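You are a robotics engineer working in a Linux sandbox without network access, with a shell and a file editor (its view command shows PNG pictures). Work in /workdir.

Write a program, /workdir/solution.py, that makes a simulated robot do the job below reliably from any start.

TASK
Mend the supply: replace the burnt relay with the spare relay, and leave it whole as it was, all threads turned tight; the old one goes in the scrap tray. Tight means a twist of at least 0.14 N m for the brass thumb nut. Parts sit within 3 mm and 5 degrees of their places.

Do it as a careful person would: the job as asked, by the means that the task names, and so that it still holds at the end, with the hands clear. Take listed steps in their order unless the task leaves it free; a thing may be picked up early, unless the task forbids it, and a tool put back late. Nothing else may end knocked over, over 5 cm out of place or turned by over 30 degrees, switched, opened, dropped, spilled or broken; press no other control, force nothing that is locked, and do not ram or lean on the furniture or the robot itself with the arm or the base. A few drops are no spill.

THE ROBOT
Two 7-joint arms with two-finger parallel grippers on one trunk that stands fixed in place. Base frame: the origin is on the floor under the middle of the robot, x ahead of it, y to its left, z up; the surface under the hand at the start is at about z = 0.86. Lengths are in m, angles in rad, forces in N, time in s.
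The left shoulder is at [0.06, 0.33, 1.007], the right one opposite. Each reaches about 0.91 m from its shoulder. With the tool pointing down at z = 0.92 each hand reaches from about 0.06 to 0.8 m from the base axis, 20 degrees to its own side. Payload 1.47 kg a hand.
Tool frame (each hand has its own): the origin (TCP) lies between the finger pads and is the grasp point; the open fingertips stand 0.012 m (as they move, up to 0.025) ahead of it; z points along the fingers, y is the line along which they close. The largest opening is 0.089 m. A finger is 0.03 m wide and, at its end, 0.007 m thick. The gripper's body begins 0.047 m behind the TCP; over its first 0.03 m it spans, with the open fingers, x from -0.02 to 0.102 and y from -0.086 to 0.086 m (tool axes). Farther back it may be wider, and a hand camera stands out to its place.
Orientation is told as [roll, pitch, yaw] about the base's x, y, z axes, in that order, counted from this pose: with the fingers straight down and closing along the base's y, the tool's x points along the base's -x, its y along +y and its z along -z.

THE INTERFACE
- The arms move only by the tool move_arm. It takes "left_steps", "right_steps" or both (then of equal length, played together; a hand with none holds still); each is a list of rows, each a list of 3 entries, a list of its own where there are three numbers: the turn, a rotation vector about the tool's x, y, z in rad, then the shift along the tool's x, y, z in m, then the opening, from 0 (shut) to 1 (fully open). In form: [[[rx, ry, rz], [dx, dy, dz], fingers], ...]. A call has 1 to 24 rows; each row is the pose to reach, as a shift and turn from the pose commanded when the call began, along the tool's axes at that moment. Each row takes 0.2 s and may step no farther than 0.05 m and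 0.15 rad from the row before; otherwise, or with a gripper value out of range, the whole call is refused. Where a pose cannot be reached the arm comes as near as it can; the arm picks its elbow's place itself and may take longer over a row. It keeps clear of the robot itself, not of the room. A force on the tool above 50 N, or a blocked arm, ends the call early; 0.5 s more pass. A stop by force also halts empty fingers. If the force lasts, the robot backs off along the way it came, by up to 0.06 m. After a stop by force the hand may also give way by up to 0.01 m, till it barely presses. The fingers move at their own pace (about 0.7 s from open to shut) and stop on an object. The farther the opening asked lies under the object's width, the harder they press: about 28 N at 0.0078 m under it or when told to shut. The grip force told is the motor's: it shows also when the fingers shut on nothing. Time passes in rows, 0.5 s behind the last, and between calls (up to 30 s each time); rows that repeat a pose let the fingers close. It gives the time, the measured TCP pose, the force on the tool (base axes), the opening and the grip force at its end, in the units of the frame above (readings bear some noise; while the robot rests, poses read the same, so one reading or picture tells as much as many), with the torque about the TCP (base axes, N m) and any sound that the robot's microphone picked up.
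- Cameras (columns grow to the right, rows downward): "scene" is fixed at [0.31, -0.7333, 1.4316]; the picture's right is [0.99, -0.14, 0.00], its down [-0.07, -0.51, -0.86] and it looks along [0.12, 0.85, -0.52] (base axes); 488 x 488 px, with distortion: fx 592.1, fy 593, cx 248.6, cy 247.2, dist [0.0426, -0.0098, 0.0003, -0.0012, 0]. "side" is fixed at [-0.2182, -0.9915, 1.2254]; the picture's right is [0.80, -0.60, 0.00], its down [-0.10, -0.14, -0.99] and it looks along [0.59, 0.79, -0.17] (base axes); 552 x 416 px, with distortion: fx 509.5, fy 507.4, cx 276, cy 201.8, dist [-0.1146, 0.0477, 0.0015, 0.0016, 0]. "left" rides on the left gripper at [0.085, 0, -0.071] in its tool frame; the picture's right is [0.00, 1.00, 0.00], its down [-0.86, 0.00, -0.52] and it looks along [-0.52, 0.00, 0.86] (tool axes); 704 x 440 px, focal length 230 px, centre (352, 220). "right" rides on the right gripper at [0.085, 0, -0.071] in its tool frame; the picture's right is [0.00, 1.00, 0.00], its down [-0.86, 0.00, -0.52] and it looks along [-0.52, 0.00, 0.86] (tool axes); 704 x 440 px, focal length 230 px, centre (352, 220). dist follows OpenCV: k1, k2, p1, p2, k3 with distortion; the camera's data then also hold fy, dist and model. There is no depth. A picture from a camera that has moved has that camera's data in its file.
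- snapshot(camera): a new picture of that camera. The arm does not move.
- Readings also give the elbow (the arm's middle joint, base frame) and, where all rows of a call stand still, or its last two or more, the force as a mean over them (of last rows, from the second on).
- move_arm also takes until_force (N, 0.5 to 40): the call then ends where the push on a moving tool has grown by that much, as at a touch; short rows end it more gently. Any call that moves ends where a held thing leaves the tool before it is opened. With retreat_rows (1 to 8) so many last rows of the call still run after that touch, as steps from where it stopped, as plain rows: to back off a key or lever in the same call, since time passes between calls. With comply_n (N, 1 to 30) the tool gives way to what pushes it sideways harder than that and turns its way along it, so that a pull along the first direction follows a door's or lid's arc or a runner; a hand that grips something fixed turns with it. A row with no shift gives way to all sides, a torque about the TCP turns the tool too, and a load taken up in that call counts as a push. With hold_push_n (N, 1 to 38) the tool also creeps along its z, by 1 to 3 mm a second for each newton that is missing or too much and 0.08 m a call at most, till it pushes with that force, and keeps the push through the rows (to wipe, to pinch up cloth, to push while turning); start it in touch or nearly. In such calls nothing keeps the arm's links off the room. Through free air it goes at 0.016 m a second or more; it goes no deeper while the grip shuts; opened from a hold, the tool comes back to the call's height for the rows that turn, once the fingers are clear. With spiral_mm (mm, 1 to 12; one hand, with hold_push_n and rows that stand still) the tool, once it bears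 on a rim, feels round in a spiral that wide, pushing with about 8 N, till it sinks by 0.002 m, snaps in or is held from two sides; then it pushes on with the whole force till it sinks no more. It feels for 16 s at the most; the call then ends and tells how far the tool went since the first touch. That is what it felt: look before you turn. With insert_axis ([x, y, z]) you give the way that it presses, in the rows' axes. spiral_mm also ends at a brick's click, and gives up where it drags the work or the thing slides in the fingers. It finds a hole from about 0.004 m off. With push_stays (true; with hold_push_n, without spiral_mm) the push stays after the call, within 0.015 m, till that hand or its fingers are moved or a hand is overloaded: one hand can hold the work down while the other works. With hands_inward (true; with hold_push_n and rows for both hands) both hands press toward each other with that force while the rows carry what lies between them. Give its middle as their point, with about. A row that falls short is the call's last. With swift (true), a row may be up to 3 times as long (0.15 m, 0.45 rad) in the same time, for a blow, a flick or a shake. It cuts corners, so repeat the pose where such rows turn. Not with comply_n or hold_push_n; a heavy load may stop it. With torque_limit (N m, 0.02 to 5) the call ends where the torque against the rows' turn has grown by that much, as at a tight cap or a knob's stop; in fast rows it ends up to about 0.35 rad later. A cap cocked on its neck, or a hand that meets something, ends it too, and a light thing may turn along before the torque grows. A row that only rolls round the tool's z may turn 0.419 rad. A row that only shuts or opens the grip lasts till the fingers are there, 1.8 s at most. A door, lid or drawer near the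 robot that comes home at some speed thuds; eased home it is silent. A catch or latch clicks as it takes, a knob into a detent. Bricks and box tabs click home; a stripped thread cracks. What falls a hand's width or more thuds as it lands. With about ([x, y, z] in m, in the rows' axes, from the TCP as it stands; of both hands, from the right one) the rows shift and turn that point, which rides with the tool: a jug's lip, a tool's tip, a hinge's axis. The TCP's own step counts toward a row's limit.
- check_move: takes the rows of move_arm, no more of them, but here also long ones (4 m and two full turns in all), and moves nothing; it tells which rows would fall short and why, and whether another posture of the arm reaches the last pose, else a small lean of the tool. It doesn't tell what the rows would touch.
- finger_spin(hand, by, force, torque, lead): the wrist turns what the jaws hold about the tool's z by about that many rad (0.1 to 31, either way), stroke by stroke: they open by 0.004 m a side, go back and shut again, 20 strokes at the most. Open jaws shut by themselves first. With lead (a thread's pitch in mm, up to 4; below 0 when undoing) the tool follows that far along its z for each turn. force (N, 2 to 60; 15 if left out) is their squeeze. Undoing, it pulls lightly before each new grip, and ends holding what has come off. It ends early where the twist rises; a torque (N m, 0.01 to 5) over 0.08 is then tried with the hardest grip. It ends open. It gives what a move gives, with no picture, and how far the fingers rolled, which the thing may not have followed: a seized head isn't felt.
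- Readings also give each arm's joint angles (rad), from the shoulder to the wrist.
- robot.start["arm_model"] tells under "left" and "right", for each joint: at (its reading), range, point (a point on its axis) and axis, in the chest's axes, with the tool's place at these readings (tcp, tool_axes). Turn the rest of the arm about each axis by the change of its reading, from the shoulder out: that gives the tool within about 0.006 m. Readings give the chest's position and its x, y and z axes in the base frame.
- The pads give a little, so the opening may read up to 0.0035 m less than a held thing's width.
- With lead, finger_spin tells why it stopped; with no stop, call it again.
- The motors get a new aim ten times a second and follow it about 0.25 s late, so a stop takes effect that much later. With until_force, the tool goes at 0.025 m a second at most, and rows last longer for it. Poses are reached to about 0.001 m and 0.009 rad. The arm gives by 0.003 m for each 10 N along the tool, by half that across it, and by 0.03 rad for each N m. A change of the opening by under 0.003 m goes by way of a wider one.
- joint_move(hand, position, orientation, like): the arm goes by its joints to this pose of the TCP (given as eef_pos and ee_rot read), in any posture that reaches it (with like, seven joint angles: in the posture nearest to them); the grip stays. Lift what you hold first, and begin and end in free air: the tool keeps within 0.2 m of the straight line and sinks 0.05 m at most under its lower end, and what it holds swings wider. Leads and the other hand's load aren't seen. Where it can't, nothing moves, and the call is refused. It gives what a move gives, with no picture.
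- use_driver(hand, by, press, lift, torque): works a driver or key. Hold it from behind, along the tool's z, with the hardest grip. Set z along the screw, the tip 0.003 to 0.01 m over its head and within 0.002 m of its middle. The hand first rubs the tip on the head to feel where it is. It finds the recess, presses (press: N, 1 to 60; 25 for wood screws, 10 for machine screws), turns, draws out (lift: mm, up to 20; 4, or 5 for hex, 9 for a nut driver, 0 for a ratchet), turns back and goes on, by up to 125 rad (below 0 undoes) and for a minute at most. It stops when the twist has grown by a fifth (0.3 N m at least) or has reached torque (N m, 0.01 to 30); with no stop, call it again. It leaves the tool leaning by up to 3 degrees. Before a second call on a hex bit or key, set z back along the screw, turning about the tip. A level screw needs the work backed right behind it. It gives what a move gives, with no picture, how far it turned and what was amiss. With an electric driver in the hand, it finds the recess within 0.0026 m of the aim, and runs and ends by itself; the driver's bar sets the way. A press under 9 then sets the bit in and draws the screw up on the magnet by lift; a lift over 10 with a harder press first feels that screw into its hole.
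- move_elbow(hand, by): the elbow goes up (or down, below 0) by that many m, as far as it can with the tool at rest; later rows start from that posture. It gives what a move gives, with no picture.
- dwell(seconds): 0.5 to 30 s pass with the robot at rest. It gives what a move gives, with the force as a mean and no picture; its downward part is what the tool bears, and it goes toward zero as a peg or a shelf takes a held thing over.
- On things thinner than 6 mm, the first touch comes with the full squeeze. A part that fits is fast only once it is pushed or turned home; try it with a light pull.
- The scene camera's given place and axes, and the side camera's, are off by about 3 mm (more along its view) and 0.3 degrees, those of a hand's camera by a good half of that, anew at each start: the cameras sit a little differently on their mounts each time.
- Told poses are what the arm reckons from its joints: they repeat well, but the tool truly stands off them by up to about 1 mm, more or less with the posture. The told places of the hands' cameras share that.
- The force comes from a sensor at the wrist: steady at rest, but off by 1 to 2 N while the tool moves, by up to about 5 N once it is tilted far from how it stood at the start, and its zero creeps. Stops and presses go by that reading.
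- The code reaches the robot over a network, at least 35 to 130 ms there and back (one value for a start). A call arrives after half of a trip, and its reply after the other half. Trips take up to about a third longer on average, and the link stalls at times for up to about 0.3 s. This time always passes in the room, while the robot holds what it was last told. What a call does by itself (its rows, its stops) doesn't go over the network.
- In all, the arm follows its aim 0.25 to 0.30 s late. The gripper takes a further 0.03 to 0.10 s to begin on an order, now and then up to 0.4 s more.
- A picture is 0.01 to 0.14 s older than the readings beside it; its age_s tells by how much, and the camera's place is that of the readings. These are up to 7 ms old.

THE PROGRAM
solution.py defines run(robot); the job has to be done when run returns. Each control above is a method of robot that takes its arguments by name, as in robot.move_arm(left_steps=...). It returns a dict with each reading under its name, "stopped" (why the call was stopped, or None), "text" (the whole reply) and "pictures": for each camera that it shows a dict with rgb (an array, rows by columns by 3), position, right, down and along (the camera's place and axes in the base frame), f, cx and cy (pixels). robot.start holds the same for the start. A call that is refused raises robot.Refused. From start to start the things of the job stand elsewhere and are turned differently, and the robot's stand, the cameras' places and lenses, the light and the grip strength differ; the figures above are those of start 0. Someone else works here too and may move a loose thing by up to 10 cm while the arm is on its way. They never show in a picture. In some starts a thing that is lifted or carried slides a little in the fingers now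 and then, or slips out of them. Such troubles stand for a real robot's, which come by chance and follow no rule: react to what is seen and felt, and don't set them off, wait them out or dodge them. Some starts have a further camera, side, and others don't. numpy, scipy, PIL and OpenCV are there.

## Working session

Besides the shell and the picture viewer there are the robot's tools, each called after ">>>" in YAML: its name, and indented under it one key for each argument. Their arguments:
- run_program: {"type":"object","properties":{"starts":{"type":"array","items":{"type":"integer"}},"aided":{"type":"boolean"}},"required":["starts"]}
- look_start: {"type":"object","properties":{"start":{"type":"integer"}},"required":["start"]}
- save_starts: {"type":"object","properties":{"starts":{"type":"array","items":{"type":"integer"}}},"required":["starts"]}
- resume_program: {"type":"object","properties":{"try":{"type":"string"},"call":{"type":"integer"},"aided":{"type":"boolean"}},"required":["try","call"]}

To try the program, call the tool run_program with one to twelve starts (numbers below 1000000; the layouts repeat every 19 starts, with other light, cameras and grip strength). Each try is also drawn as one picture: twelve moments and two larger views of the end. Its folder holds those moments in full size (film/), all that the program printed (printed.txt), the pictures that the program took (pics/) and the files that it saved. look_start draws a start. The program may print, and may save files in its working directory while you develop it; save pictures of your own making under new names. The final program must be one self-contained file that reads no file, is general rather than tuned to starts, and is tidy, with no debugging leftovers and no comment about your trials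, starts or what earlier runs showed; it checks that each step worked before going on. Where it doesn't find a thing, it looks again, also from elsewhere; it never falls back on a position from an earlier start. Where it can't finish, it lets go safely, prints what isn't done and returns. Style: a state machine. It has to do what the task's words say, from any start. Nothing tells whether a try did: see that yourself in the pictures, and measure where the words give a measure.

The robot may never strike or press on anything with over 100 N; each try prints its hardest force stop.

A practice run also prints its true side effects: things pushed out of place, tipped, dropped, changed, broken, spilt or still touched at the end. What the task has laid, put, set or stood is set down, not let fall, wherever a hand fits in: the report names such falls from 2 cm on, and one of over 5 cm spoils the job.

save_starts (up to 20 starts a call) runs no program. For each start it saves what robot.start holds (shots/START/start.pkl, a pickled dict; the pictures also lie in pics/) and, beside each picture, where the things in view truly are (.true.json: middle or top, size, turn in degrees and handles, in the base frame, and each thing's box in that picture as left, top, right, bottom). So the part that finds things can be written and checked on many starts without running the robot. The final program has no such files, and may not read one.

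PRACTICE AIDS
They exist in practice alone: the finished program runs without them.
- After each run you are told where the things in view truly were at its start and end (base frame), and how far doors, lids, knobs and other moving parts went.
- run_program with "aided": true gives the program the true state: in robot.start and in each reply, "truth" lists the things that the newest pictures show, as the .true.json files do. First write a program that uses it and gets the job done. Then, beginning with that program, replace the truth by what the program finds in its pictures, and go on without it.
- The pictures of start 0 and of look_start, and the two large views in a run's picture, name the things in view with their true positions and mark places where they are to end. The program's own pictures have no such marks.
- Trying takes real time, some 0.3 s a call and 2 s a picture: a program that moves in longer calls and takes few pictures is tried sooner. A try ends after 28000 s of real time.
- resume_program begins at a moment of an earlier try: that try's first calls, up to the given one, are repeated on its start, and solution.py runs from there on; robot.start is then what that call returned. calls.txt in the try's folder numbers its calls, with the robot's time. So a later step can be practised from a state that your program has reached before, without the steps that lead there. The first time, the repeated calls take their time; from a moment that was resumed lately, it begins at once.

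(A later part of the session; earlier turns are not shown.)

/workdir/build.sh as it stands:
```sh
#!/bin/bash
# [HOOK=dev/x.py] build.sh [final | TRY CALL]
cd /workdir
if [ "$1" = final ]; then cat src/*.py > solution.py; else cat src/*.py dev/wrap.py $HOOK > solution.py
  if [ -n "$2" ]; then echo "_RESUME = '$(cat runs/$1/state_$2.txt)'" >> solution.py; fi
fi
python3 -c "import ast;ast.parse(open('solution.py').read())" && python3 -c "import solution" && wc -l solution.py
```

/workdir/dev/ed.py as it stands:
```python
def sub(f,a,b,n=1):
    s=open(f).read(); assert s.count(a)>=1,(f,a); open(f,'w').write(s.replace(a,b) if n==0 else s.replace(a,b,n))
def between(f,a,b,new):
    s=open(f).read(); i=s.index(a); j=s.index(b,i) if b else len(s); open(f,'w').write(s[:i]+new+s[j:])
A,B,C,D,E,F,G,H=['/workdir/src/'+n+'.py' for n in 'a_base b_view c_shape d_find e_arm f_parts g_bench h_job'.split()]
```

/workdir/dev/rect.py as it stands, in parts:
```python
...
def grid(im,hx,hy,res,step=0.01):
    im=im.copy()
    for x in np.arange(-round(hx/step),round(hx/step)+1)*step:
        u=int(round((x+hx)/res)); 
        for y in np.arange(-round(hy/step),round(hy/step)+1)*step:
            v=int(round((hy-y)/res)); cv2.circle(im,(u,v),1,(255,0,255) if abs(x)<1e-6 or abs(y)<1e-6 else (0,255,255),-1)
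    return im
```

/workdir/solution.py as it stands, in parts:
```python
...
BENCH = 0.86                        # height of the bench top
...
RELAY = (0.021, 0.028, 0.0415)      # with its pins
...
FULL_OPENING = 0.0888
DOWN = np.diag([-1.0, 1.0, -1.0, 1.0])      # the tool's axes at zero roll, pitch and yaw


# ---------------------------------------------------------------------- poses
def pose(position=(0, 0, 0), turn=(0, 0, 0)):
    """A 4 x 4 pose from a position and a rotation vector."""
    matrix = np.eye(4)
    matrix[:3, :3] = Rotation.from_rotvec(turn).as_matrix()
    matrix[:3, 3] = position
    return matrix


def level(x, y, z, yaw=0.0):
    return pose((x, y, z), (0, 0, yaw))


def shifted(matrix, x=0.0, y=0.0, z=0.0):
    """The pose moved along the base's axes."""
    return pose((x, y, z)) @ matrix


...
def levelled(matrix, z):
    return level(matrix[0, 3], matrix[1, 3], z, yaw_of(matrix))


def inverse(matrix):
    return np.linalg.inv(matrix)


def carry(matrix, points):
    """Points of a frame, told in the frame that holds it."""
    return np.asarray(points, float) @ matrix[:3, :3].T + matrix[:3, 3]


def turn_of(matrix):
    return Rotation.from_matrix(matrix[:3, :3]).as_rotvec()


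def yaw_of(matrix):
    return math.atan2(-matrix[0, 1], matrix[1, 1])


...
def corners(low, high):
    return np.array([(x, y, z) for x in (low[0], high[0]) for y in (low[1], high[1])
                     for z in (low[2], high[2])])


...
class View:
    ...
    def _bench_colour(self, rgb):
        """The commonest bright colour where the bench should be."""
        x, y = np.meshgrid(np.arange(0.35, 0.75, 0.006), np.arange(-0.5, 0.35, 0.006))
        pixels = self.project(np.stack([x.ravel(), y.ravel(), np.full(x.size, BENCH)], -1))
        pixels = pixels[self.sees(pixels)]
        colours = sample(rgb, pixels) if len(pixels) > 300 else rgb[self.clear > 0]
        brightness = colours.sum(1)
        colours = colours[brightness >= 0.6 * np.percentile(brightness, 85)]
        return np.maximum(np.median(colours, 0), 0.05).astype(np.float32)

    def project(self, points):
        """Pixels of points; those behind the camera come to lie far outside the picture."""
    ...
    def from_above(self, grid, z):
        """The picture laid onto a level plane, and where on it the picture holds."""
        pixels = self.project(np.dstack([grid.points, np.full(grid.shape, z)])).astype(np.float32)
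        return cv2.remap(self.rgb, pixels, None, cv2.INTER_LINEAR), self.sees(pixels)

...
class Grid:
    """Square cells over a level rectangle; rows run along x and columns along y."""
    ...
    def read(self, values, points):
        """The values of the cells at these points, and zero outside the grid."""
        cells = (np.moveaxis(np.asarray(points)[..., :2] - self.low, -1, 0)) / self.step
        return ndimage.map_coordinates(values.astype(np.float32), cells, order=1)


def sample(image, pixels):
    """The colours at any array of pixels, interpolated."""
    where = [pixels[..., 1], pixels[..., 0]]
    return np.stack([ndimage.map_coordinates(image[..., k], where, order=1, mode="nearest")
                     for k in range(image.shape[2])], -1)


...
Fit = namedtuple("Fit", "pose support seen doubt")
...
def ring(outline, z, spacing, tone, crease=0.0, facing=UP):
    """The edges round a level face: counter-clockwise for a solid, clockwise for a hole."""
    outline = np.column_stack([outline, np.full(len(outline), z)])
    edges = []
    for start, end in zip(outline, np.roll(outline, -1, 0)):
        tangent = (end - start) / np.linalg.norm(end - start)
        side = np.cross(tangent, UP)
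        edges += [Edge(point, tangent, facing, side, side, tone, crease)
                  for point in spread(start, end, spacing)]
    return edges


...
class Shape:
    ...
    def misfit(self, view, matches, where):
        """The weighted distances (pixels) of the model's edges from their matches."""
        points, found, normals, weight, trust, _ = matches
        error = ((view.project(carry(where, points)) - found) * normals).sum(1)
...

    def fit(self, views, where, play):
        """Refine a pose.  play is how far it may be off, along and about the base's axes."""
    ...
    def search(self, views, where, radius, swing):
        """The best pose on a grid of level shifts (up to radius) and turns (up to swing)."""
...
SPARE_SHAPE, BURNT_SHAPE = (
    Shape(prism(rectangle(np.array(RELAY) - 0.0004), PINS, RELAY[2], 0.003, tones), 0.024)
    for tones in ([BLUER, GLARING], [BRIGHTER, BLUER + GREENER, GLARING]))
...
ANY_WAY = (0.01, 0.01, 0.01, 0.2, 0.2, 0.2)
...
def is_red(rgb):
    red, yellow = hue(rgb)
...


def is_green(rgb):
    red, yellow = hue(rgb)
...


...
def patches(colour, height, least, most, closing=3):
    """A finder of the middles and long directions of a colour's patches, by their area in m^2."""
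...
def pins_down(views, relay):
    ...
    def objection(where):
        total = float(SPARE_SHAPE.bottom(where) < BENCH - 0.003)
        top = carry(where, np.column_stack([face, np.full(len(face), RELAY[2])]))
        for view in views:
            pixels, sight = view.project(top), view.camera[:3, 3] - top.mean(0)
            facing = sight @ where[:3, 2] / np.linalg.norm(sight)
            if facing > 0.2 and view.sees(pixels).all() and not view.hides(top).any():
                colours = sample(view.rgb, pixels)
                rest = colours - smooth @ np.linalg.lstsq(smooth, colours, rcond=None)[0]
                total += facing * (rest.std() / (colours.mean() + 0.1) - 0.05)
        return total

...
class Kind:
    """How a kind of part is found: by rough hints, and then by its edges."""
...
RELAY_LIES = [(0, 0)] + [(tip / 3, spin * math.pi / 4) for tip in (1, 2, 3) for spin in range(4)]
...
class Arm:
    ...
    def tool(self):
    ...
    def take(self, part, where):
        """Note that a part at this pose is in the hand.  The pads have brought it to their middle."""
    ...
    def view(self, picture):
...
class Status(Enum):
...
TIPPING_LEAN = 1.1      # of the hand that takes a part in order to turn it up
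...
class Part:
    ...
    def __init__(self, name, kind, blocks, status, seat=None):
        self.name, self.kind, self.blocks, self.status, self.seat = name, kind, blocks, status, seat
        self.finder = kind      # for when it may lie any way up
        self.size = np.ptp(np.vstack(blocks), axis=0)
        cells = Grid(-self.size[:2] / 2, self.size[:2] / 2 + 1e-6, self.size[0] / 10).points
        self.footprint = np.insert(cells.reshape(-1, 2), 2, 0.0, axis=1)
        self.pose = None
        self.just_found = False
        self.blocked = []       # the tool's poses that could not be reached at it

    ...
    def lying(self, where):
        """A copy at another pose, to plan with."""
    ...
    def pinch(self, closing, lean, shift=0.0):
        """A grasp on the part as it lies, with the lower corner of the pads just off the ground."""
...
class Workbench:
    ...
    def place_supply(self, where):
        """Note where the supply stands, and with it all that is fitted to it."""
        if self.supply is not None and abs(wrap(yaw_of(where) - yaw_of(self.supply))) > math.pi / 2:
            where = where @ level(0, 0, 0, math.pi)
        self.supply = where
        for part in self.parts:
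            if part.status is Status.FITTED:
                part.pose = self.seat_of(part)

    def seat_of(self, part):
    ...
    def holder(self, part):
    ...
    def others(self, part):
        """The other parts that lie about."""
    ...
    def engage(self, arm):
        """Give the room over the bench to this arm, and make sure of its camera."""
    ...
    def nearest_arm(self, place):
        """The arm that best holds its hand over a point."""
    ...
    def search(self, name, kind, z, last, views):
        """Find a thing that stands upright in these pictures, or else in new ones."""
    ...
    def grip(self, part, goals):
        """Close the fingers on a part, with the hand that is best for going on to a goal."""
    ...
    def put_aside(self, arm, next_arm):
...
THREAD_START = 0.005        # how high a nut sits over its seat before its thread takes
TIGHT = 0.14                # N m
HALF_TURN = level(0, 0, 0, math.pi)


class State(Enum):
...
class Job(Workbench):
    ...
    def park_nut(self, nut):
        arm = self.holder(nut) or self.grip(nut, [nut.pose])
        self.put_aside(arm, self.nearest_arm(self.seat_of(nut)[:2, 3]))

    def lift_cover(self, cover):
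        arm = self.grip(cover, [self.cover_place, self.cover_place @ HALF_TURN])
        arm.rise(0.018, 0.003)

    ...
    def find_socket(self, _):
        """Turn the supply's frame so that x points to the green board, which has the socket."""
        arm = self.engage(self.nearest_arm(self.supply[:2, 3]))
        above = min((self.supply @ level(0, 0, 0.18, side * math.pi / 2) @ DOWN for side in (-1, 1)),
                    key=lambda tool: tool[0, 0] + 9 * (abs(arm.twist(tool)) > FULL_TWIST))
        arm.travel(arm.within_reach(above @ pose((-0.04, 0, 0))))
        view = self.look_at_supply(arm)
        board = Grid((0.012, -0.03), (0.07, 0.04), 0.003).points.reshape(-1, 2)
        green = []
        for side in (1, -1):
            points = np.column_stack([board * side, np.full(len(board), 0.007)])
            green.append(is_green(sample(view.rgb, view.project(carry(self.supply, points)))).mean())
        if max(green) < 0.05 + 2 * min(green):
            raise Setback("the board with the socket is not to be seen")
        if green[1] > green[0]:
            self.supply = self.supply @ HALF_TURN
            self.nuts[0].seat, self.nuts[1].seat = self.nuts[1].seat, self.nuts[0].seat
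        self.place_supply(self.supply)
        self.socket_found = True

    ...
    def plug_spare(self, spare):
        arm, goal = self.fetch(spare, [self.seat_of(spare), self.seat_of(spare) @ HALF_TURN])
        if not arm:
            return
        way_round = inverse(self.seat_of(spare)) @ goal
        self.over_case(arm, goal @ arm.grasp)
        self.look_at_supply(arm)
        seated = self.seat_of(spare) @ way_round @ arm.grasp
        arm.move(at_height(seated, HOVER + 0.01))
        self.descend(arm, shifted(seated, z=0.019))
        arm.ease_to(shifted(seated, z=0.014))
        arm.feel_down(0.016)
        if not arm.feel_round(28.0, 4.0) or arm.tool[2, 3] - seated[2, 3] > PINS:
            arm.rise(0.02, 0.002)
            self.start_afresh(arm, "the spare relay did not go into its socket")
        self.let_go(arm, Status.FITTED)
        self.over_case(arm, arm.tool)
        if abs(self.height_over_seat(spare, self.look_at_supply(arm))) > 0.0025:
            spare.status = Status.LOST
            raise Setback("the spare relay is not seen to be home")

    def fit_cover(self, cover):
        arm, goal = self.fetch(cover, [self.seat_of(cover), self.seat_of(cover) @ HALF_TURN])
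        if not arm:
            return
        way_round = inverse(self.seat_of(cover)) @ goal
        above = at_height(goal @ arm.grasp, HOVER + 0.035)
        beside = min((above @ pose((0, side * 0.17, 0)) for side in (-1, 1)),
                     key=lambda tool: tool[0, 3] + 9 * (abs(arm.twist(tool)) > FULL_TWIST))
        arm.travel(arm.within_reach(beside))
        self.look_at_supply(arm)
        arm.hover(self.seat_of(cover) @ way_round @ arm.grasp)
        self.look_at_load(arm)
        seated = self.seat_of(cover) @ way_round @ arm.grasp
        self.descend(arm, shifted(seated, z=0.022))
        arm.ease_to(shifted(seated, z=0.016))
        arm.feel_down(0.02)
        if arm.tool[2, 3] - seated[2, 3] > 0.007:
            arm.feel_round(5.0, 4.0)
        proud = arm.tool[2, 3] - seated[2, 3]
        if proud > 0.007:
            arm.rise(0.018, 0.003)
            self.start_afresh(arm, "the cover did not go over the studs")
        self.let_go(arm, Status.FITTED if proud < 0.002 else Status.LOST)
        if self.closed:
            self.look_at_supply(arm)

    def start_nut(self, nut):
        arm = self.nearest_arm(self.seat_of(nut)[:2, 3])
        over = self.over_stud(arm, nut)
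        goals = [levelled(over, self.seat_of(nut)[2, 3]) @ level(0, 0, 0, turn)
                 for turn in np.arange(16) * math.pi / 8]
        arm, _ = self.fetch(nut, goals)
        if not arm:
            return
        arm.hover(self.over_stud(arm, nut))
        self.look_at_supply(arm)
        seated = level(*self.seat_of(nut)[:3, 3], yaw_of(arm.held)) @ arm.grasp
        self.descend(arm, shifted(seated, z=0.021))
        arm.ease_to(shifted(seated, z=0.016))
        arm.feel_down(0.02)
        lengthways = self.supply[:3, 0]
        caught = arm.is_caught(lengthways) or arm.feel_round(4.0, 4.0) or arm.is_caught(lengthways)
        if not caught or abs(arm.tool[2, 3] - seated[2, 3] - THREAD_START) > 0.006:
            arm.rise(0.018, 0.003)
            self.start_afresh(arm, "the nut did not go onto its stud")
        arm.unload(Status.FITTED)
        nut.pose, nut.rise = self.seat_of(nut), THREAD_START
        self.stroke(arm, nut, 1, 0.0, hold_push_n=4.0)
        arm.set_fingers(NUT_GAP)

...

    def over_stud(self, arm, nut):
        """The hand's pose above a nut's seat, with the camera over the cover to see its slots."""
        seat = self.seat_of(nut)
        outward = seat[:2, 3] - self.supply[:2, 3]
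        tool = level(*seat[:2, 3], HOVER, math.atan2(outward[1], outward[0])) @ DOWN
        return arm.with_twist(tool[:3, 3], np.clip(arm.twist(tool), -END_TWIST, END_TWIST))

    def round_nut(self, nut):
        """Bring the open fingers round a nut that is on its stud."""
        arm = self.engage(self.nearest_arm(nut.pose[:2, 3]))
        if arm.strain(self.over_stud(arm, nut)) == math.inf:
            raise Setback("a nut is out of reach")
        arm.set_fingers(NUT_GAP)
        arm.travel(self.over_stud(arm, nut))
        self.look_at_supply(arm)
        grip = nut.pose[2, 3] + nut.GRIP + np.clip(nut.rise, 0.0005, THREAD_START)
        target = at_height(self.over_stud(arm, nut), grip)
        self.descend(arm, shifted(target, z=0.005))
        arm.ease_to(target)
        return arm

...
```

```bash
cd /workdir && awk 'length>100{print FILENAME":"FNR":"$0}' src/*.py | sed 's/^src\///'
```

```text
a_base.py:119:    """Where the lines from points to an eye enter each block, as shares of the way; nan for a miss."""
b_view.py:28:            joint = corners((-0.018, inner + 0.003, tip - 0.037), (0.018, inner + 0.023, tip - 0.064))
b_view.py:93:        u, v = np.moveaxis(np.clip(np.round(pixels), 0, np.array(self.clear.shape[::-1]) - 1), -1, 0)
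c_shape.py:154:        return Fit(where, borne / seen, seen, 1 / math.sqrt(max(np.linalg.eigvalsh(firmness)[0], 1.0)))
c_shape.py:171:            return np.concatenate([self.misfit(*pair, trial) for pair in zip(views, matches)] + [amount])
c_shape.py:182:        shifts = np.array([(x, y, 0) for x in line for y in line if math.hypot(x, y) <= radius + step])
c_shape.py:247:        return max((shape.fit([view], guess, ANY_WAY) for guess in guesses), key=lambda fit: fit.support)
d_find.py:47:    return (red > 0.04) & (yellow > -0.03) & (red > 0.4 * yellow) & (rgb[..., 2] < 0.45) & ~is_red(rgb)
d_find.py:155:            return [ray for ray in rays if np.linalg.norm(ray[1] @ (point - ray[0])) < self.slack * 0.7]
d_find.py:161:            if -0.005 < spot[2] - BENCH < 0.105 and all(math.dist(spot, other) > 0.02 for other in spots):
d_find.py:178:        fits = [shape.fit(views, shape.search(views, guess, radius, swing), ANY_WAY) for guess in guesses]
d_find.py:181:        return best if best.support > self.support and best.seen > 0.4 * len(shape.edges.point) else None
d_find.py:184:# The ways in which a part may lie: by how many quarter turns it is tipped, and its spin before that.
d_find.py:193:THE_SPARE = Kind(SPARE_SHAPE, patches(is_orange, 0.024, 2e-4, 3e-3), 0.012, math.pi / 2, 0.6, RELAY_LIES)
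d_find.py:194:THE_BURNT = Kind(BURNT_SHAPE, patches(is_scorched, 0.024, 2e-4, 3e-3), 0.012, math.pi / 2, 0.6, RELAY_LIES)
e_arm.py:79:        """Note that a part at this pose is in the hand.  The pads have brought it to their middle."""
e_arm.py:153:        count = max(1, math.ceil(np.linalg.norm(shift) / step), math.ceil(np.linalg.norm(turn) / 0.12))
f_parts.py:123:        """The grasp for a quarter turn away from an arm at this azimuth, and where the part ends."""
f_parts.py:127:        return self.pinch(closing, TIPPING_LEAN), shifted(turned, z=BENCH - self.lying(turned).bottom)
g_bench.py:88:        loose = [(part.pose, part.blocks) for part in self.others(None) if part.status is Status.LOOSE]
g_bench.py:115:        posts = [] if last is None else [(last[:2, 3], twist) for twist in (2.6, 1.3, 0, -1.3, -2.6)]
g_bench.py:144:        taken = [other.centre for other in self.others(part) if other not in (self.tray, self.cover)]
g_bench.py:256:            total += 3 * (part.quarters == 1 and grasp[2, 0] > 0.5)     # could not be laid to be turned
g_bench.py:259:            return total + (2 * (arm is not self.active) if part.just_found else self.arms.index(arm))
h_job.py:71:            nut.status is not Status.HELD, self.nearest_arm(self.seat_of(nut)[:2, 3]) is not self.active))
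h_job.py:163:        arm.take(nut, level(*arm.tool[:2, 3], nut.pose[2, 3] + THREAD_START + 0.003, yaw_of(arm.tool)))
h_job.py:175:        arm = self.holder(cover) or self.grip(cover, [self.cover_place, self.cover_place @ HALF_TURN])
h_job.py:181:        above = min((self.supply @ level(0, 0, 0.18, side * math.pi / 2) @ DOWN for side in (-1, 1)),
h_job.py:189:            green.append(is_green(sample(view.rgb, view.project(carry(self.supply, points)))).mean())
h_job.py:412:        pixels = view.project(carry(self.tray.pose, np.column_stack([floor, np.full(len(floor), 0.02)])))
```

```bash
cd /workdir && cp -r src old/src_034 && python3 - <<'EOF'
exec(open('dev/ed.py').read())
sub(A,'"""Where the lines from points to an eye enter each block, as shares of the way; nan for a miss."""','"""At what share of their way the lines from points to an eye enter each block, or nan."""')
sub(B,'''            joint = corners((-0.018, inner + 0.003, tip - 0.037), (0.018, inner + 0.023, tip - 0.064))
''','''            joint = corners((-0.018, inner + 0.003, tip - 0.037),
                            (0.018, inner + 0.023, tip - 0.064))
''')
sub(B,'''        u, v = np.moveaxis(np.clip(np.round(pixels), 0, np.array(self.clear.shape[::-1]) - 1), -1, 0)
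        u, v = u.astype(int), v.astype(int)
''','''        last = np.array(self.clear.shape[::-1]) - 1
        u, v = np.moveaxis(np.clip(np.round(pixels), 0, last).astype(int), -1, 0)
''')
sub(C,'''        return Fit(where, borne / seen, seen, 1 / math.sqrt(max(np.linalg.eigvalsh(firmness)[0], 1.0)))
''','''        doubt = 1 / math.sqrt(max(np.linalg.eigvalsh(firmness)[0], 1.0))
        return Fit(where, borne / seen, seen, doubt)
''')
sub(C,'''            return np.concatenate([self.misfit(*pair, trial) for pair in zip(views, matches)] + [amount])
''','''            misfits = [self.misfit(view, match, trial) for view, match in zip(views, matches)]
            return np.concatenate(misfits + [amount])
''')
sub(C,'''        shifts = np.array([(x, y, 0) for x in line for y in line if math.hypot(x, y) <= radius + step])
''','''        shifts = np.array([(x, y, 0) for x, y in product(line, line)
                           if math.hypot(x, y) <= radius + step])
''')
sub(C,'''        return max((shape.fit([view], guess, ANY_WAY) for guess in guesses), key=lambda fit: fit.support)
''','''        return max((shape.fit([view], guess, ANY_WAY) for guess in guesses),
                   key=lambda fit: fit.support)
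''')
sub(D,'''    return (red > 0.04) & (yellow > -0.03) & (red > 0.4 * yellow) & (rgb[..., 2] < 0.45) & ~is_red(rgb)
''','''    brown = (red > 0.04) & (yellow > -0.03) & (red > 0.4 * yellow) & (rgb[..., 2] < 0.45)
    return brown & ~is_red(rgb)
''')
sub(D,'''            return [ray for ray in rays if np.linalg.norm(ray[1] @ (point - ray[0])) < self.slack * 0.7]
''','''            return [(eye, across) for eye, across in rays
                    if np.linalg.norm(across @ (point - eye)) < 0.7 * self.slack]
''')
sub(D,'''            if -0.005 < spot[2] - BENCH < 0.105 and all(math.dist(spot, other) > 0.02 for other in spots):
''','''            new = all(math.dist(spot, other) > 0.02 for other in spots)
            if new and -0.005 < spot[2] - BENCH < 0.105:
''')
sub(D,'''        fits = [shape.fit(views, shape.search(views, guess, radius, swing), ANY_WAY) for guess in guesses]
''','''        fits = [shape.fit(views, shape.search(views, guess, radius, swing), ANY_WAY)
                for guess in guesses]
''')
sub(D,'''        return best if best.support > self.support and best.seen > 0.4 * len(shape.edges.point) else None
''','''        enough = best.seen > 0.4 * len(shape.edges.point)
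        return best if enough and best.support > self.support else None
''')
sub(D,'# The ways in which a part may lie: by how many quarter turns it is tipped, and its spin before that.','# How a part may lie: by how many quarter turns it is tipped, and its spin before that.')
sub(D,'''THE_SPARE = Kind(SPARE_SHAPE, patches(is_orange, 0.024, 2e-4, 3e-3), 0.012, math.pi / 2, 0.6, RELAY_LIES)
THE_BURNT = Kind(BURNT_SHAPE, patches(is_scorched, 0.024, 2e-4, 3e-3), 0.012, math.pi / 2, 0.6, RELAY_LIES)
''','''THE_SPARE, THE_BURNT = (
    Kind(shape, patches(colour, 0.024, 2e-4, 3e-3), 0.012, math.pi / 2, 0.6, RELAY_LIES)
    for shape, colour in ((SPARE_SHAPE, is_orange), (BURNT_SHAPE, is_scorched)))
''')
sub(E,'"""Note that a part at this pose is in the hand.  The pads have brought it to their middle."""','"""Note that a part at this pose is in the hand, where the pads have centred it."""')
sub(E,'''        count = max(1, math.ceil(np.linalg.norm(shift) / step), math.ceil(np.linalg.norm(turn) / 0.12))
        count = min(count, 24)
''','''        needed = max(np.linalg.norm(shift) / step, np.linalg.norm(turn) / 0.12)
        count = min(max(1, math.ceil(needed)), 24)
''')
sub(F,'"""The grasp for a quarter turn away from an arm at this azimuth, and where the part ends."""','"""The grasp for a quarter turn away from an arm at this azimuth, and the pose after it."""')
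sub(F,'''        return self.pinch(closing, TIPPING_LEAN), shifted(turned, z=BENCH - self.lying(turned).bottom)
''','''        turned = shifted(turned, z=BENCH - self.lying(turned).bottom)
        return self.pinch(closing, TIPPING_LEAN), turned
''')
sub(G,'''        loose = [(part.pose, part.blocks) for part in self.others(None) if part.status is Status.LOOSE]
''','''        loose = [(part.pose, part.blocks) for part in self.others(None)
                 if part.status is Status.LOOSE]
''')
sub(G,'''        posts = [] if last is None else [(last[:2, 3], twist) for twist in (2.6, 1.3, 0, -1.3, -2.6)]
''','''        posts = [(last[:2, 3], twist) for twist in (2.6, 1.3, 0, -1.3, -2.6) if last is not None]
''')
sub(G,'''        taken = [other.centre for other in self.others(part) if other not in (self.tray, self.cover)]
''','''        taken = [other.centre for other in self.others(part)
                 if other not in (self.tray, self.cover)]
''')
sub(G,'''(part.quarters == 1 and grasp[2, 0] > 0.5)     # could not be laid to be turned''','''(part.quarters == 1 and grasp[2, 0] > 0.5)     # bad for turning it up''')
sub(G,'''            return total + (2 * (arm is not self.active) if part.just_found else self.arms.index(arm))
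''','''            total += 2 * (arm is not self.active) if part.just_found else self.arms.index(arm)
            return total
''')
sub(H,'''            nut.status is not Status.HELD, self.nearest_arm(self.seat_of(nut)[:2, 3]) is not self.active))
''','''            nut.status is not Status.HELD, self.arm_for(nut) is not self.active))
''')
sub(H,'self.put_aside(arm, self.nearest_arm(self.seat_of(nut)[:2, 3]))','self.put_aside(arm, self.arm_for(nut))')
sub(H,'        arm = self.nearest_arm(self.seat_of(nut)[:2, 3])\n','        arm = self.arm_for(nut)\n')
sub(H,'arm = self.engage(self.nearest_arm(nut.pose[:2, 3]))','arm = self.engage(self.arm_for(nut))')
sub(H,'''    def over_stud(self, arm, nut):''','''    def arm_for(self, nut):
        """The arm that works at a nut's stud."""
        return self.nearest_arm(self.seat_of(nut)[:2, 3])

    def over_stud(self, arm, nut):''')
sub(H,'''        arm.take(nut, level(*arm.tool[:2, 3], nut.pose[2, 3] + THREAD_START + 0.003, yaw_of(arm.tool)))
''','''        arm.take(nut, levelled(arm.tool, nut.pose[2, 3] + THREAD_START + 0.003))
''')
sub(H,'''        arm = self.grip(cover, [self.cover_place, self.cover_place @ HALF_TURN])
''','''        arm = self.grip(cover, either_way(self.cover_place))
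''')
sub(H,'''        arm = self.holder(cover) or self.grip(cover, [self.cover_place, self.cover_place @ HALF_TURN])
''','''        arm = self.holder(cover) or self.grip(cover, either_way(self.cover_place))
''')
sub(H,'[self.seat_of(spare), self.seat_of(spare) @ HALF_TURN]','either_way(self.seat_of(spare))')
sub(H,'[self.seat_of(cover), self.seat_of(cover) @ HALF_TURN]','either_way(self.seat_of(cover))')
sub(H,'''HALF_TURN = level(0, 0, 0, math.pi)

''','''
''')
sub(A,'''def inverse(matrix):''','''def either_way(matrix):
    """Both poses in which a part that is alike end for end fills a place."""
    return [matrix, matrix @ HALF_TURN]


def inverse(matrix):''')
sub(A,'''# the tool's axes at zero roll, pitch and yaw
''','''# the tool's axes at zero roll, pitch and yaw
HALF_TURN = np.diag([-1.0, -1.0, 1.0, 1.0])
''')
sub(G,'where = where @ level(0, 0, 0, math.pi)','where = where @ HALF_TURN')
sub(H,'''        above = min((self.supply @ level(0, 0, 0.18, side * math.pi / 2) @ DOWN for side in (-1, 1)),
''','''        above = min(either_way(self.supply @ level(0, 0, 0.18, math.pi / 2) @ DOWN),
''')
sub(H,'''            points = np.column_stack([board * side, np.full(len(board), 0.007)])
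            green.append(is_green(sample(view.rgb, view.project(carry(self.supply, points)))).mean())
''','''            pixels = view.project(carry(self.supply, raised(board * side, 0.007)))
            green.append(is_green(sample(view.rgb, pixels)).mean())
''')
sub(H,'np.column_stack([floor, np.full(len(floor), 0.02)])','raised(floor, 0.02)')
sub(A,'''def turn_of(matrix):''','''def raised(points, z):
    """Points of a level plane at this height."""
    return np.insert(points, 2, z, axis=-1)


def turn_of(matrix):''')
sub(C,'np.column_stack([outline, np.full(len(outline), z)])','raised(outline, z)')
sub(D,'np.column_stack([face, np.full(len(face), RELAY[2])])','raised(face, RELAY[2])')
sub(F,'np.insert(cells.reshape(-1, 2), 2, 0.0, axis=1)','raised(cells.reshape(-1, 2), 0.0)')
sub(B,'np.dstack([grid.points, np.full(grid.shape, z)])','raised(grid.points, z)')
sub(B,'''        x, y = np.meshgrid(np.arange(0.35, 0.75, 0.006), np.arange(-0.5, 0.35, 0.006))
        pixels = self.project(np.stack([x.ravel(), y.ravel(), np.full(x.size, BENCH)], -1))
''','''        pixels = self.project(raised(Grid((0.35, -0.5), (0.75, 0.35), 0.006).points, BENCH))
''')
s=open(C).read()
if not s.endswith('\n\n'): open(C,'w').write(s.rstrip('\n')+'\n')
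s=open(D).read(); open(D,'w').write('\n\n'+s.lstrip('\n'))
EOF
awk 'length>100{print FILENAME":"FNR":"$0}' src/*.py; ./build.sh final; grep -n -B3 "^# ---" solution.py | head -60; cat dev/t_survey.py | head -30
```

```text
2058 solution.py
18-from scipy.optimize import least_squares
19-from scipy.spatial.transform import Rotation
20-
21:# ---------------------------------------------------------------------- sizes
--
44-HALF_TURN = np.diag([-1.0, -1.0, 1.0, 1.0])
45-
46-
47:# ---------------------------------------------------------------------- poses
--
139-    return math.sqrt(0.055 ** 2 - (opening / 2 - 0.0089) ** 2) - 0.030
140-
141-
142:# ------------------------------------------------------------------- pictures
--
266-                     for k in range(image.shape[2])], -1)
267-
268-
269:# ---------------------------------------------------------------- edge models
--
528-    return mount(amount) if np.abs(amount[:6]).max() < 4 else None
529-
530-
531:# -------------------------------------------------------------- finding parts
--
779-    return np.linalg.norm(np.maximum(np.abs(local) - np.array(size[:2]) / 2, 0), axis=-1)
780-
781-
782:# ----------------------------------------------------------------------- arms
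--
1028-        return self.view(self.call("snapshot", camera=self.name)["pictures"][self.name])
1029-
1030-
1031:# ---------------------------------------------------------------------- parts
--
1200-        return self.from_above(STANCES[:1] + STANCES[-2:]) + self.pinches()
1201-
1202-
1203:# -------------------------------------------------------------- the workbench
--
1635-        arm.withdraw()
1636-
1637-
1638:# -------------------------------------------------------------------- the job
exec(open('/workdir/dev/common.py').read())
for s in map(int,sys.argv[1:]):
    t=truth(s); V=sviews(s); t0=time.time(); line=f'{s:2d}'
    for name,kind,z in (('supply cover',THE_COVER,0.924),('spare relay',THE_SPARE,0.86),('scrap tray',THE_TRAY,0.86)):
        T=level(*t[name][0]['c'][:2],z,t[name][0]['yaw']); line+=f' | {name[:6]}'
        for k,v in V.items():
            fs=kind.anywhere(v,z); ok=[f for f in fs if apart(f.pose,T)<0.014]; bad=len(fs)-len(ok)
            b=max(ok,key=lambda f:f.support) if ok else None
            line+=f" {k[:2]}:"+(f"{apart(b.pose,T)*1000:.0f}/{np.degrees(wrap(yaw_of(b.pose)-yaw_of(T),np.pi)):.0f}/{b.support:.2f}" if b else '--')+(f"!{bad}" if bad else '')
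    print(line,f'{time.time()-t0:.1f}s',flush=True)
```

```bash
cd /workdir && (OMP_NUM_THREADS=1 python3 dev/t_survey.py 0 1 2 3 4 5 6 7 8 9 > /tmp/o0 & OMP_NUM_THREADS=1 python3 dev/t_survey.py 10 11 12 13 14 15 16 17 18 > /tmp/o1; wait); cat /tmp/o0 /tmp/o1 | sed 's/| supply.*| scrap//' ; ./build.sh
```

```text
 0   sc:10/0/1.00 ri:1/-0/1.00 le:1/0/0.97 si:--!1 5.2s
 1   sc:--!1 ri:4/0/1.00 le:3/-0/1.00 si:--!1 5.3s
 2   sc:4/-0/1.00 ri:7/0/1.00 le:3/0/1.00 si:--!1 4.4s
 3   sc:7/0/1.00 ri:5/1/1.00 le:5/-0/1.00 si:4/0/1.00 4.8s
 4   sc:2/0/1.00 ri:5/0/1.00 le:3/-0/1.00 si:7/0/1.00 4.7s
 5   sc:6/0/0.97 ri:2/0/1.00 le:4/0/1.00 si:6/1/1.00 4.7s
 6   sc:6/0/1.00 ri:6/-0/1.00 le:1/-0/1.00 si:5/1/1.00 4.7s
 7   sc:4/0/0.87 ri:2/-0/1.00 le:3/-0/0.89 si:--!1 4.7s
 8   sc:7/-0/1.00 ri:5/0/1.00 le:3/0/0.99 si:9/0/1.00 5.3s
 9   sc:10/-1/0.97 ri:3/-0/1.00 le:5/-0/1.00 si:5/0/1.00 5.0s
10   sc:12/-0/1.00 ri:1/-0/1.00 le:3/0/0.92 si:--!1 5.2s
11   sc:8/1/1.00 ri:--!1 le:2/1/1.00 si:--!1 5.1s
12   sc:1/-1/1.00 ri:4/-0/1.00 le:4/0/1.00 si:-- 5.0s
13   sc:9/0/1.00 ri:5/0/1.00 le:2/0/1.00 si:14/0/1.00 5.0s
14   sc:-- ri:1/0/1.00 le:4/1/0.83 si:6/6/0.87 5.1s
15   sc:12/0/1.00 ri:8/-0/1.00 le:3/-0/1.00 si:7/-0/1.00 5.0s
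16   sc:3/-0/1.00 ri:3/0/1.00 le:6/-0/1.00 si:8/0/1.00 5.0s
17   sc:5/0/1.00 ri:2/0/1.00 le:0/-0/1.00 si:0/-0/0.76 4.9s
18   sc:14/-1/1.00 ri:3/0/1.00 le:2/-0/1.00 si:9/0/0.97 5.2s
2180 solution.py
```

>>> run_program:
  starts: [42,50,51,52,53,54,55,56,36,37,61,68]
  aided: true

```text
start 42: the program ran to its end; ended at 733 s after 452 calls; force stops 0; side effects: none; picture: runs/035_start42/film.png
truly, at the start (base frame, m): bench supply case middle [0.611, -0.101, 0.898], turned -84.0 degrees; supply cover middle [0.618, -0.1, 0.935], turned -84.0 degrees; spare relay middle [0.393, 0.01, 0.881], turned 107.0 degrees; brass thumb nut middle [0.609, -0.015, 0.933], turned -84.0 degrees; brass thumb nut middle [0.628, -0.186, 0.933], turned -84.0 degrees; burnt relay middle [0.622, -0.136, 0.894], turned -84.0 degrees; scrap top [0.499, 0.28, 0.864], turned -90.0 degrees; scrap tray middle [0.499, 0.28, 0.875], turned -90.0 degrees
truly, at the end (base frame, m): bench supply case middle [0.609, -0.101, 0.898], turned -84.0 degrees; supply cover middle [0.616, -0.099, 0.935], turned -84.0 degrees; spare relay middle [0.621, -0.136, 0.894], turned 96.0 degrees; brass thumb nut middle [0.607, -0.015, 0.933], turned 170.0 degrees; brass thumb nut middle [0.626, -0.186, 0.933], turned 84.0 degrees; burnt relay middle [0.5, 0.281, 0.885], turned -135.0 degrees; scrap top [0.499, 0.28, 0.864], turned -90.0 degrees; scrap tray middle [0.499, 0.28, 0.875], turned -90.0 degrees
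t=573.4 A nut is on its seat and bears a twist of 0.27 N m.
t=714.4 A nut is on its seat and bears a twist of 0.23 N m.
t=733.4 The supply is mended.

start 50: the program ran to its end; ended at 806 s after 500 calls; force stops 0; side effects: none; picture: runs/035_start50/film.png
truly, at the start (base frame, m): bench supply case middle [0.645, 0.107, 0.898], turned -105.0 degrees; supply cover middle [0.653, 0.105, 0.935], turned -105.0 degrees; spare relay middle [0.628, -0.198, 0.881], turned -42.0 degrees; brass thumb nut middle [0.675, 0.188, 0.933], turned -105.0 degrees; brass thumb nut middle [0.631, 0.022, 0.933], turned -105.0 degrees; scrap top [0.549, 0.33, 0.864], turned -90.0 degrees; scrap tray middle [0.549, 0.33, 0.875], turned -90.0 degrees
truly, at the end (base frame, m): bench supply case middle [0.643, 0.107, 0.898], turned -106.0 degrees; supply cover middle [0.651, 0.104, 0.935], turned -106.0 degrees; spare relay middle [0.642, 0.07, 0.894], turned -105.0 degrees; brass thumb nut middle [0.674, 0.187, 0.933], turned 79.0 degrees; brass thumb nut middle [0.628, 0.022, 0.933], turned 148.0 degrees; burnt relay middle [0.549, 0.331, 0.885], turned -135.0 degrees; scrap top [0.549, 0.33, 0.864], turned -90.0 degrees; scrap tray middle [0.549, 0.33, 0.875], turned -90.0 degrees
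t=620.9 A nut is on its seat and bears a twist of 0.23 N m.
t=787.0 A nut is on its seat and bears a twist of 0.22 N m.
t=805.7 The supply is mended.

start 51: the program ran to its end; ended at 821 s after 460 calls; force stops 0; side effects: none; picture: runs/035_start51/film.png
truly, at the start (base frame, m): bench supply case middle [0.581, -0.181, 0.898], turned -113.0 degrees; supply cover middle [0.589, -0.184, 0.935], turned -113.0 degrees; spare relay middle [0.434, -0.319, 0.881], turned -94.0 degrees; brass thumb nut middle [0.622, -0.105, 0.933], turned -113.0 degrees; brass thumb nut middle [0.555, -0.263, 0.933], turned -113.0 degrees; burnt relay middle [0.575, -0.217, 0.894], turned -113.0 degrees; scrap top [0.499, 0.13, 0.864], turned -90.0 degrees; scrap tray middle [0.499, 0.13, 0.875], turned -90.0 degrees
truly, at the end (base frame, m): bench supply case middle [0.581, -0.181, 0.898], turned -114.0 degrees; supply cover middle [0.588, -0.184, 0.935], turned -113.0 degrees; spare relay middle [0.574, -0.217, 0.894], turned -113.0 degrees; brass thumb nut middle [0.622, -0.105, 0.933], turned 110.0 degrees; brass thumb nut middle [0.554, -0.263, 0.933], turned 116.0 degrees; burnt relay middle [0.499, 0.121, 0.885], turned -90.0 degrees; scrap top [0.499, 0.13, 0.864], turned -90.0 degrees
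t=366.0 FIT_COVER: the cover is not where it was.
t=644.2 A nut is on its seat and bears a twist of 0.30 N m.
t=801.1 A nut is on its seat and bears a twist of 0.22 N m.
t=820.8 The supply is mended.

start 52: the program ran to its end; ended at 781 s after 458 calls; force stops 0; side effects: none; picture: runs/035_start52/film.png
truly, at the start (base frame, m): bench supply case middle [0.503, 0.03, 0.898], turned -68.0 degrees; supply cover middle [0.51, 0.033, 0.935], turned -68.0 degrees; spare relay middle [0.492, -0.117, 0.881], turned 98.0 degrees; brass thumb nut middle [0.479, 0.113, 0.933], turned -68.0 degrees; brass thumb nut middle [0.542, -0.047, 0.933], turned -68.0 degrees; burnt relay middle [0.523, 0.0, 0.894], turned -68.0 degrees; scrap top [0.449, 0.23, 0.864], turned -90.0 degrees; scrap tray middle [0.449, 0.23, 0.875], turned -90.0 degrees
truly, at the end (base frame, m): bench supply case middle [0.501, 0.031, 0.898], turned -70.0 degrees; supply cover middle [0.508, 0.035, 0.935], turned -71.0 degrees; spare relay middle [0.521, 0.0, 0.894], turned 110.0 degrees; brass thumb nut middle [0.48, 0.115, 0.933], turned -177.0 degrees; brass thumb nut middle [0.538, -0.047, 0.933], turned 118.0 degrees; burnt relay middle [0.449, 0.231, 0.885], turned -45.0 degrees; scrap top [0.449, 0.23, 0.864], turned -90.0 degrees; scrap tray middle [0.449, 0.23, 0.875], turned -90.0 degrees
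t=608.3 A nut is on its seat and bears a twist of 0.23 N m.
t=760.6 A nut is on its seat and bears a twist of 0.27 N m.
t=780.6 The supply is mended.

start 53: the program ran to its end; ended at 706 s after 433 calls; force stops 0; side effects: none; picture: runs/035_start53/film.png
truly, at the start (base frame, m): bench supply case middle [0.465, -0.158, 0.898], turned -51.0 degrees; supply cover middle [0.471, -0.153, 0.935], turned -51.0 degrees; spare relay middle [0.433, -0.361, 0.881], turned -58.0 degrees; brass thumb nut middle [0.417, -0.086, 0.933], turned -51.0 degrees; brass thumb nut middle [0.526, -0.219, 0.933], turned -51.0 degrees; scrap top [0.449, 0.13, 0.864], turned -90.0 degrees; scrap tray middle [0.449, 0.13, 0.875], turned -90.0 degrees; supply leaflet middle [0.818, 0.019, 0.993], turned -99.0 degrees
truly, at the end (base frame, m): bench supply case middle [0.462, -0.16, 0.898], turned -52.0 degrees; supply cover middle [0.468, -0.155, 0.935], turned -52.0 degrees; spare relay middle [0.49, -0.184, 0.894], turned -52.0 degrees; brass thumb nut middle [0.416, -0.087, 0.933], turned -179.0 degrees; brass thumb nut middle [0.521, -0.224, 0.933], turned 94.0 degrees; burnt relay middle [0.448, 0.129, 0.885], turned 0.0 degrees; scrap top [0.449, 0.13, 0.864], turned -90.0 degrees
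t=528.8 A nut is on its seat and bears a twist of 0.23 N m.
t=687.6 A nut is on its seat and bears a twist of 0.24 N m.
t=705.9 The supply is mended.

start 54: the program ran to its end; ended at 726 s after 453 calls; force stops 0; side effects: none; picture: runs/035_start54/film.png
truly, at the start (base frame, m): bench supply case middle [0.528, 0.025, 0.898], turned -60.0 degrees; supply cover middle [0.535, 0.029, 0.935], turned -60.0 degrees; spare relay middle [0.619, -0.222, 0.881], turned -117.0 degrees; brass thumb nut middle [0.492, 0.103, 0.933], turned -60.0 degrees; brass thumb nut middle [0.577, -0.046, 0.933], turned -60.0 degrees; burnt relay middle [0.552, -0.003, 0.894], turned -60.0 degrees; scrap top [0.499, 0.33, 0.864], turned -90.0 degrees; scrap tray middle [0.499, 0.33, 0.875], turned -90.0 degrees
truly, at the end (base frame, m): bench supply case middle [0.526, 0.024, 0.898], turned -62.0 degrees; supply cover middle [0.533, 0.028, 0.935], turned -62.0 degrees; spare relay middle [0.55, -0.004, 0.895], turned -61.0 degrees; brass thumb nut middle [0.492, 0.104, 0.933], turned -166.0 degrees; brass thumb nut middle [0.574, -0.047, 0.933], turned 108.0 degrees; burnt relay middle [0.499, 0.33, 0.885], turned -45.0 degrees; scrap top [0.499, 0.33, 0.864], turned -90.0 degrees; scrap tray middle [0.499, 0.33, 0.875], turned -90.0 degrees
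t=559.5 A nut is on its seat and bears a twist of 0.22 N m.
t=706.6 A nut is on its seat and bears a twist of 0.20 N m.
t=726.2 The supply is mended.

start 55: the program ran to its end; ended at 738 s after 454 calls; force stops 0; side effects: none; picture: runs/035_start55/film.png
truly, at the start (base frame, m): bench supply case middle [0.543, -0.058, 0.898], turned -111.0 degrees; supply cover middle [0.55, -0.061, 0.935], turned -111.0 degrees; spare relay middle [0.579, -0.277, 0.881], turned -13.0 degrees; brass thumb nut middle [0.581, 0.019, 0.933], turned -111.0 degrees; brass thumb nut middle [0.519, -0.142, 0.933], turned -111.0 degrees; burnt relay middle [0.537, -0.095, 0.894], turned -111.0 degrees; scrap top [0.499, 0.23, 0.864], turned -90.0 degrees; scrap tray middle [0.499, 0.23, 0.875], turned -90.0 degrees
truly, at the end (base frame, m): bench supply case middle [0.541, -0.058, 0.898], turned -112.0 degrees; supply cover middle [0.549, -0.062, 0.935], turned -112.0 degrees; spare relay middle [0.535, -0.095, 0.895], turned -112.0 degrees; brass thumb nut middle [0.581, 0.019, 0.933], turned 144.0 degrees; brass thumb nut middle [0.517, -0.141, 0.933], turned 117.0 degrees; burnt relay middle [0.499, 0.23, 0.885], turned -135.0 degrees; scrap top [0.499, 0.23, 0.864], turned -90.0 degrees; scrap tray middle [0.499, 0.23, 0.875], turned -90.0 degrees
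t=569.1 A nut is on its seat and bears a twist of 0.20 N m.
t=720.0 A nut is on its seat and bears a twist of 0.23 N m.
t=738.4 The supply is mended.

start 56: the program ran to its end; ended at 702 s after 432 calls; force stops 0; side effects: none; picture: runs/035_start56/film.png
truly, at the start (base frame, m): bench supply case middle [0.48, -0.033, 0.898], turned -80.0 degrees; supply cover middle [0.488, -0.031, 0.935], turned -80.0 degrees; spare relay middle [0.418, -0.2, 0.881], turned 167.0 degrees; brass thumb nut middle [0.473, 0.053, 0.933], turned -80.0 degrees; brass thumb nut middle [0.503, -0.116, 0.933], turned -80.0 degrees; scrap top [0.399, 0.18, 0.864], turned -90.0 degrees; scrap tray middle [0.399, 0.18, 0.875], turned -90.0 degrees
truly, at the end (base frame, m): bench supply case middle [0.479, -0.034, 0.898], turned -80.0 degrees; supply cover middle [0.488, -0.031, 0.935], turned -80.0 degrees; spare relay middle [0.493, -0.068, 0.894], turned 101.0 degrees; brass thumb nut middle [0.472, 0.053, 0.933], turned 171.0 degrees; brass thumb nut middle [0.502, -0.117, 0.933], turned 172.0 degrees; burnt relay middle [0.398, 0.181, 0.885], turned -45.0 degrees; scrap top [0.399, 0.18, 0.864], turned -90.0 degrees; scrap tray middle [0.399, 0.18, 0.875], turned -90.0 degrees
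t=537.2 A nut is on its seat and bears a twist of 0.24 N m.
t=682.5 A nut is on its seat and bears a twist of 0.22 N m.
t=701.7 The supply is mended.

start 36: the program ran to its end; ended at 179 s after 110 calls; force stops 0; side effects: none; picture: runs/035_start36/film.png
truly, at the start (base frame, m): bench supply case middle [0.543, -0.058, 0.898], turned -111.0 degrees; supply cover middle [0.55, -0.061, 0.935], turned -111.0 degrees; spare relay middle [0.579, -0.277, 0.881], turned -13.0 degrees; brass thumb nut middle [0.581, 0.019, 0.933], turned -111.0 degrees; brass thumb nut middle [0.519, -0.142, 0.933], turned -111.0 degrees; scrap top [0.499, 0.23, 0.864], turned -90.0 degrees; scrap tray middle [0.499, 0.23, 0.875], turned -90.0 degrees
truly, at the end (base frame, m): bench supply case middle [0.432, 0.057, 0.898], turned -68.0 degrees; supply cover middle [0.439, 0.06, 0.935], turned -68.0 degrees; spare relay middle [0.579, -0.277, 0.881], turned -13.0 degrees; brass thumb nut middle [0.407, 0.14, 0.938], turned -153.0 degrees; brass thumb nut middle [0.472, -0.019, 0.933], turned -68.0 degrees; scrap top [0.499, 0.238, 0.864], turned -94.0 degrees; scrap tray middle [0.499, 0.238, 0.875], turned -94.0 degrees
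t=111.5 PARK_NUT: the nut slipped out of the fingers.
t=153.4 PARK_NUT: the nut found no footing.
t=157.8 PARK_NUT: the nut found no footing.
t=162.4 PARK_NUT: the nut found no footing.
t=166.0 PARK_NUT: the nut found no footing.
t=178.8 Not done: the burnt relay is not in the scrap tray; the spare relay is not plugged in; a thumb nut is not tight.

start 37: the program ran to its end; ended at 793 s after 460 calls; force stops 0; side effects: none; picture: runs/035_start37/film.png
truly, at the start (base frame, m): bench supply case middle [0.48, -0.033, 0.898], turned -80.0 degrees; supply cover middle [0.488, -0.031, 0.935], turned -80.0 degrees; spare relay middle [0.418, -0.2, 0.881], turned 167.0 degrees; brass thumb nut middle [0.473, 0.053, 0.933], turned -80.0 degrees; brass thumb nut middle [0.503, -0.116, 0.933], turned -80.0 degrees; burnt relay middle [0.494, -0.067, 0.894], turned -80.0 degrees; scrap top [0.399, 0.18, 0.864], turned -90.0 degrees; scrap tray middle [0.399, 0.18, 0.875], turned -90.0 degrees
truly, at the end (base frame, m): bench supply case middle [0.478, -0.033, 0.898], turned -81.0 degrees; supply cover middle [0.485, -0.031, 0.935], turned -81.0 degrees; spare relay middle [0.491, -0.067, 0.894], turned 99.0 degrees; brass thumb nut middle [0.472, 0.053, 0.933], turned 168.0 degrees; brass thumb nut middle [0.499, -0.117, 0.933], turned 96.0 degrees; burnt relay middle [0.396, 0.181, 0.885], turned -45.0 degrees; scrap top [0.399, 0.18, 0.864], turned -90.0 degrees; scrap tray middle [0.399, 0.18, 0.875], turned -90.0 degrees
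t=365.9 FIT_COVER: the cover is not where it was.
t=610.3 A nut is on its seat and bears a twist of 0.22 N m.
t=774.1 A nut is on its seat and bears a twist of 0.22 N m.
t=793.0 The supply is mended.

start 61: the program ran to its end; ended at 807 s after 481 calls; force stops 0; side effects: none; picture: runs/035_start61/film.png
truly, at the start (base frame, m): bench supply case middle [0.611, -0.101, 0.898], turned -84.0 degrees; supply cover middle [0.618, -0.1, 0.935], turned -84.0 degrees; spare relay middle [0.393, 0.01, 0.881], turned 107.0 degrees; brass thumb nut middle [0.609, -0.015, 0.933], turned -84.0 degrees; brass thumb nut middle [0.628, -0.186, 0.933], turned -84.0 degrees; burnt relay middle [0.622, -0.136, 0.894], turned -84.0 degrees; scrap top [0.499, 0.28, 0.864], turned -90.0 degrees; scrap tray middle [0.499, 0.28, 0.875], turned -90.0 degrees
truly, at the end (base frame, m): bench supply case middle [0.61, -0.102, 0.898], turned -84.0 degrees; supply cover middle [0.618, -0.101, 0.935], turned -84.0 degrees; spare relay middle [0.622, -0.137, 0.894], turned 96.0 degrees; brass thumb nut middle [0.609, -0.015, 0.933], turned 170.0 degrees; brass thumb nut middle [0.627, -0.187, 0.933], turned 81.0 degrees; burnt relay middle [0.498, 0.281, 0.885], turned -135.0 degrees; scrap top [0.499, 0.28, 0.864], turned -90.0 degrees; scrap tray middle [0.499, 0.28, 0.875], turned -90.0 degrees
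t=356.1 PLUG_SPARE: the spare relay is not where it was.
t=638.0 A nut is on its seat and bears a twist of 0.26 N m.
t=786.9 A nut is on its seat and bears a twist of 0.25 N m.
t=806.9 The supply is mended.

start 68: the program ran to its end; ended at 439 s after 244 calls; force stops 0; side effects: ps relay on the floor; picture: runs/035_start68/film.png
truly, at the start (base frame, m): bench supply case middle [0.591, -0.087, 0.898], turned -110.0 degrees; supply cover middle [0.598, -0.09, 0.935], turned -110.0 degrees; spare relay middle [0.731, -0.086, 0.881], turned -69.0 degrees; brass thumb nut middle [0.628, -0.009, 0.933], turned -110.0 degrees; brass thumb nut middle [0.568, -0.171, 0.933], turned -110.0 degrees; scrap top [0.689, 0.184, 0.864], turned -20.0 degrees
truly, at the end (base frame, m): bench supply case middle [0.59, -0.087, 0.898], turned -111.0 degrees; supply cover middle [0.598, -0.367, 0.871], turned -141.0 degrees; spare relay middle [0.306, -0.784, 0.01], turned 139.0 degrees; brass thumb nut middle [0.534, 0.115, 0.866], turned 102.0 degrees; brass thumb nut middle [0.519, -0.255, 0.866], turned -111.0 degrees; burnt relay middle [0.688, 0.18, 0.885], turned -45.0 degrees; scrap top [0.689, 0.184, 0.864], turned -20.0 degrees
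t=366.3 PLUG_SPARE: the spare relay found no footing.
t=377.0 PLUG_SPARE: the spare relay found no footing.
t=388.2 PLUG_SPARE: the spare relay found no footing.
t=399.3 PLUG_SPARE: the spare relay found no footing.
t=410.3 PLUG_SPARE: the spare relay found no footing.
t=438.5 Not done: the spare relay is not plugged in; the cover is not on; a thumb nut is not tight.
```

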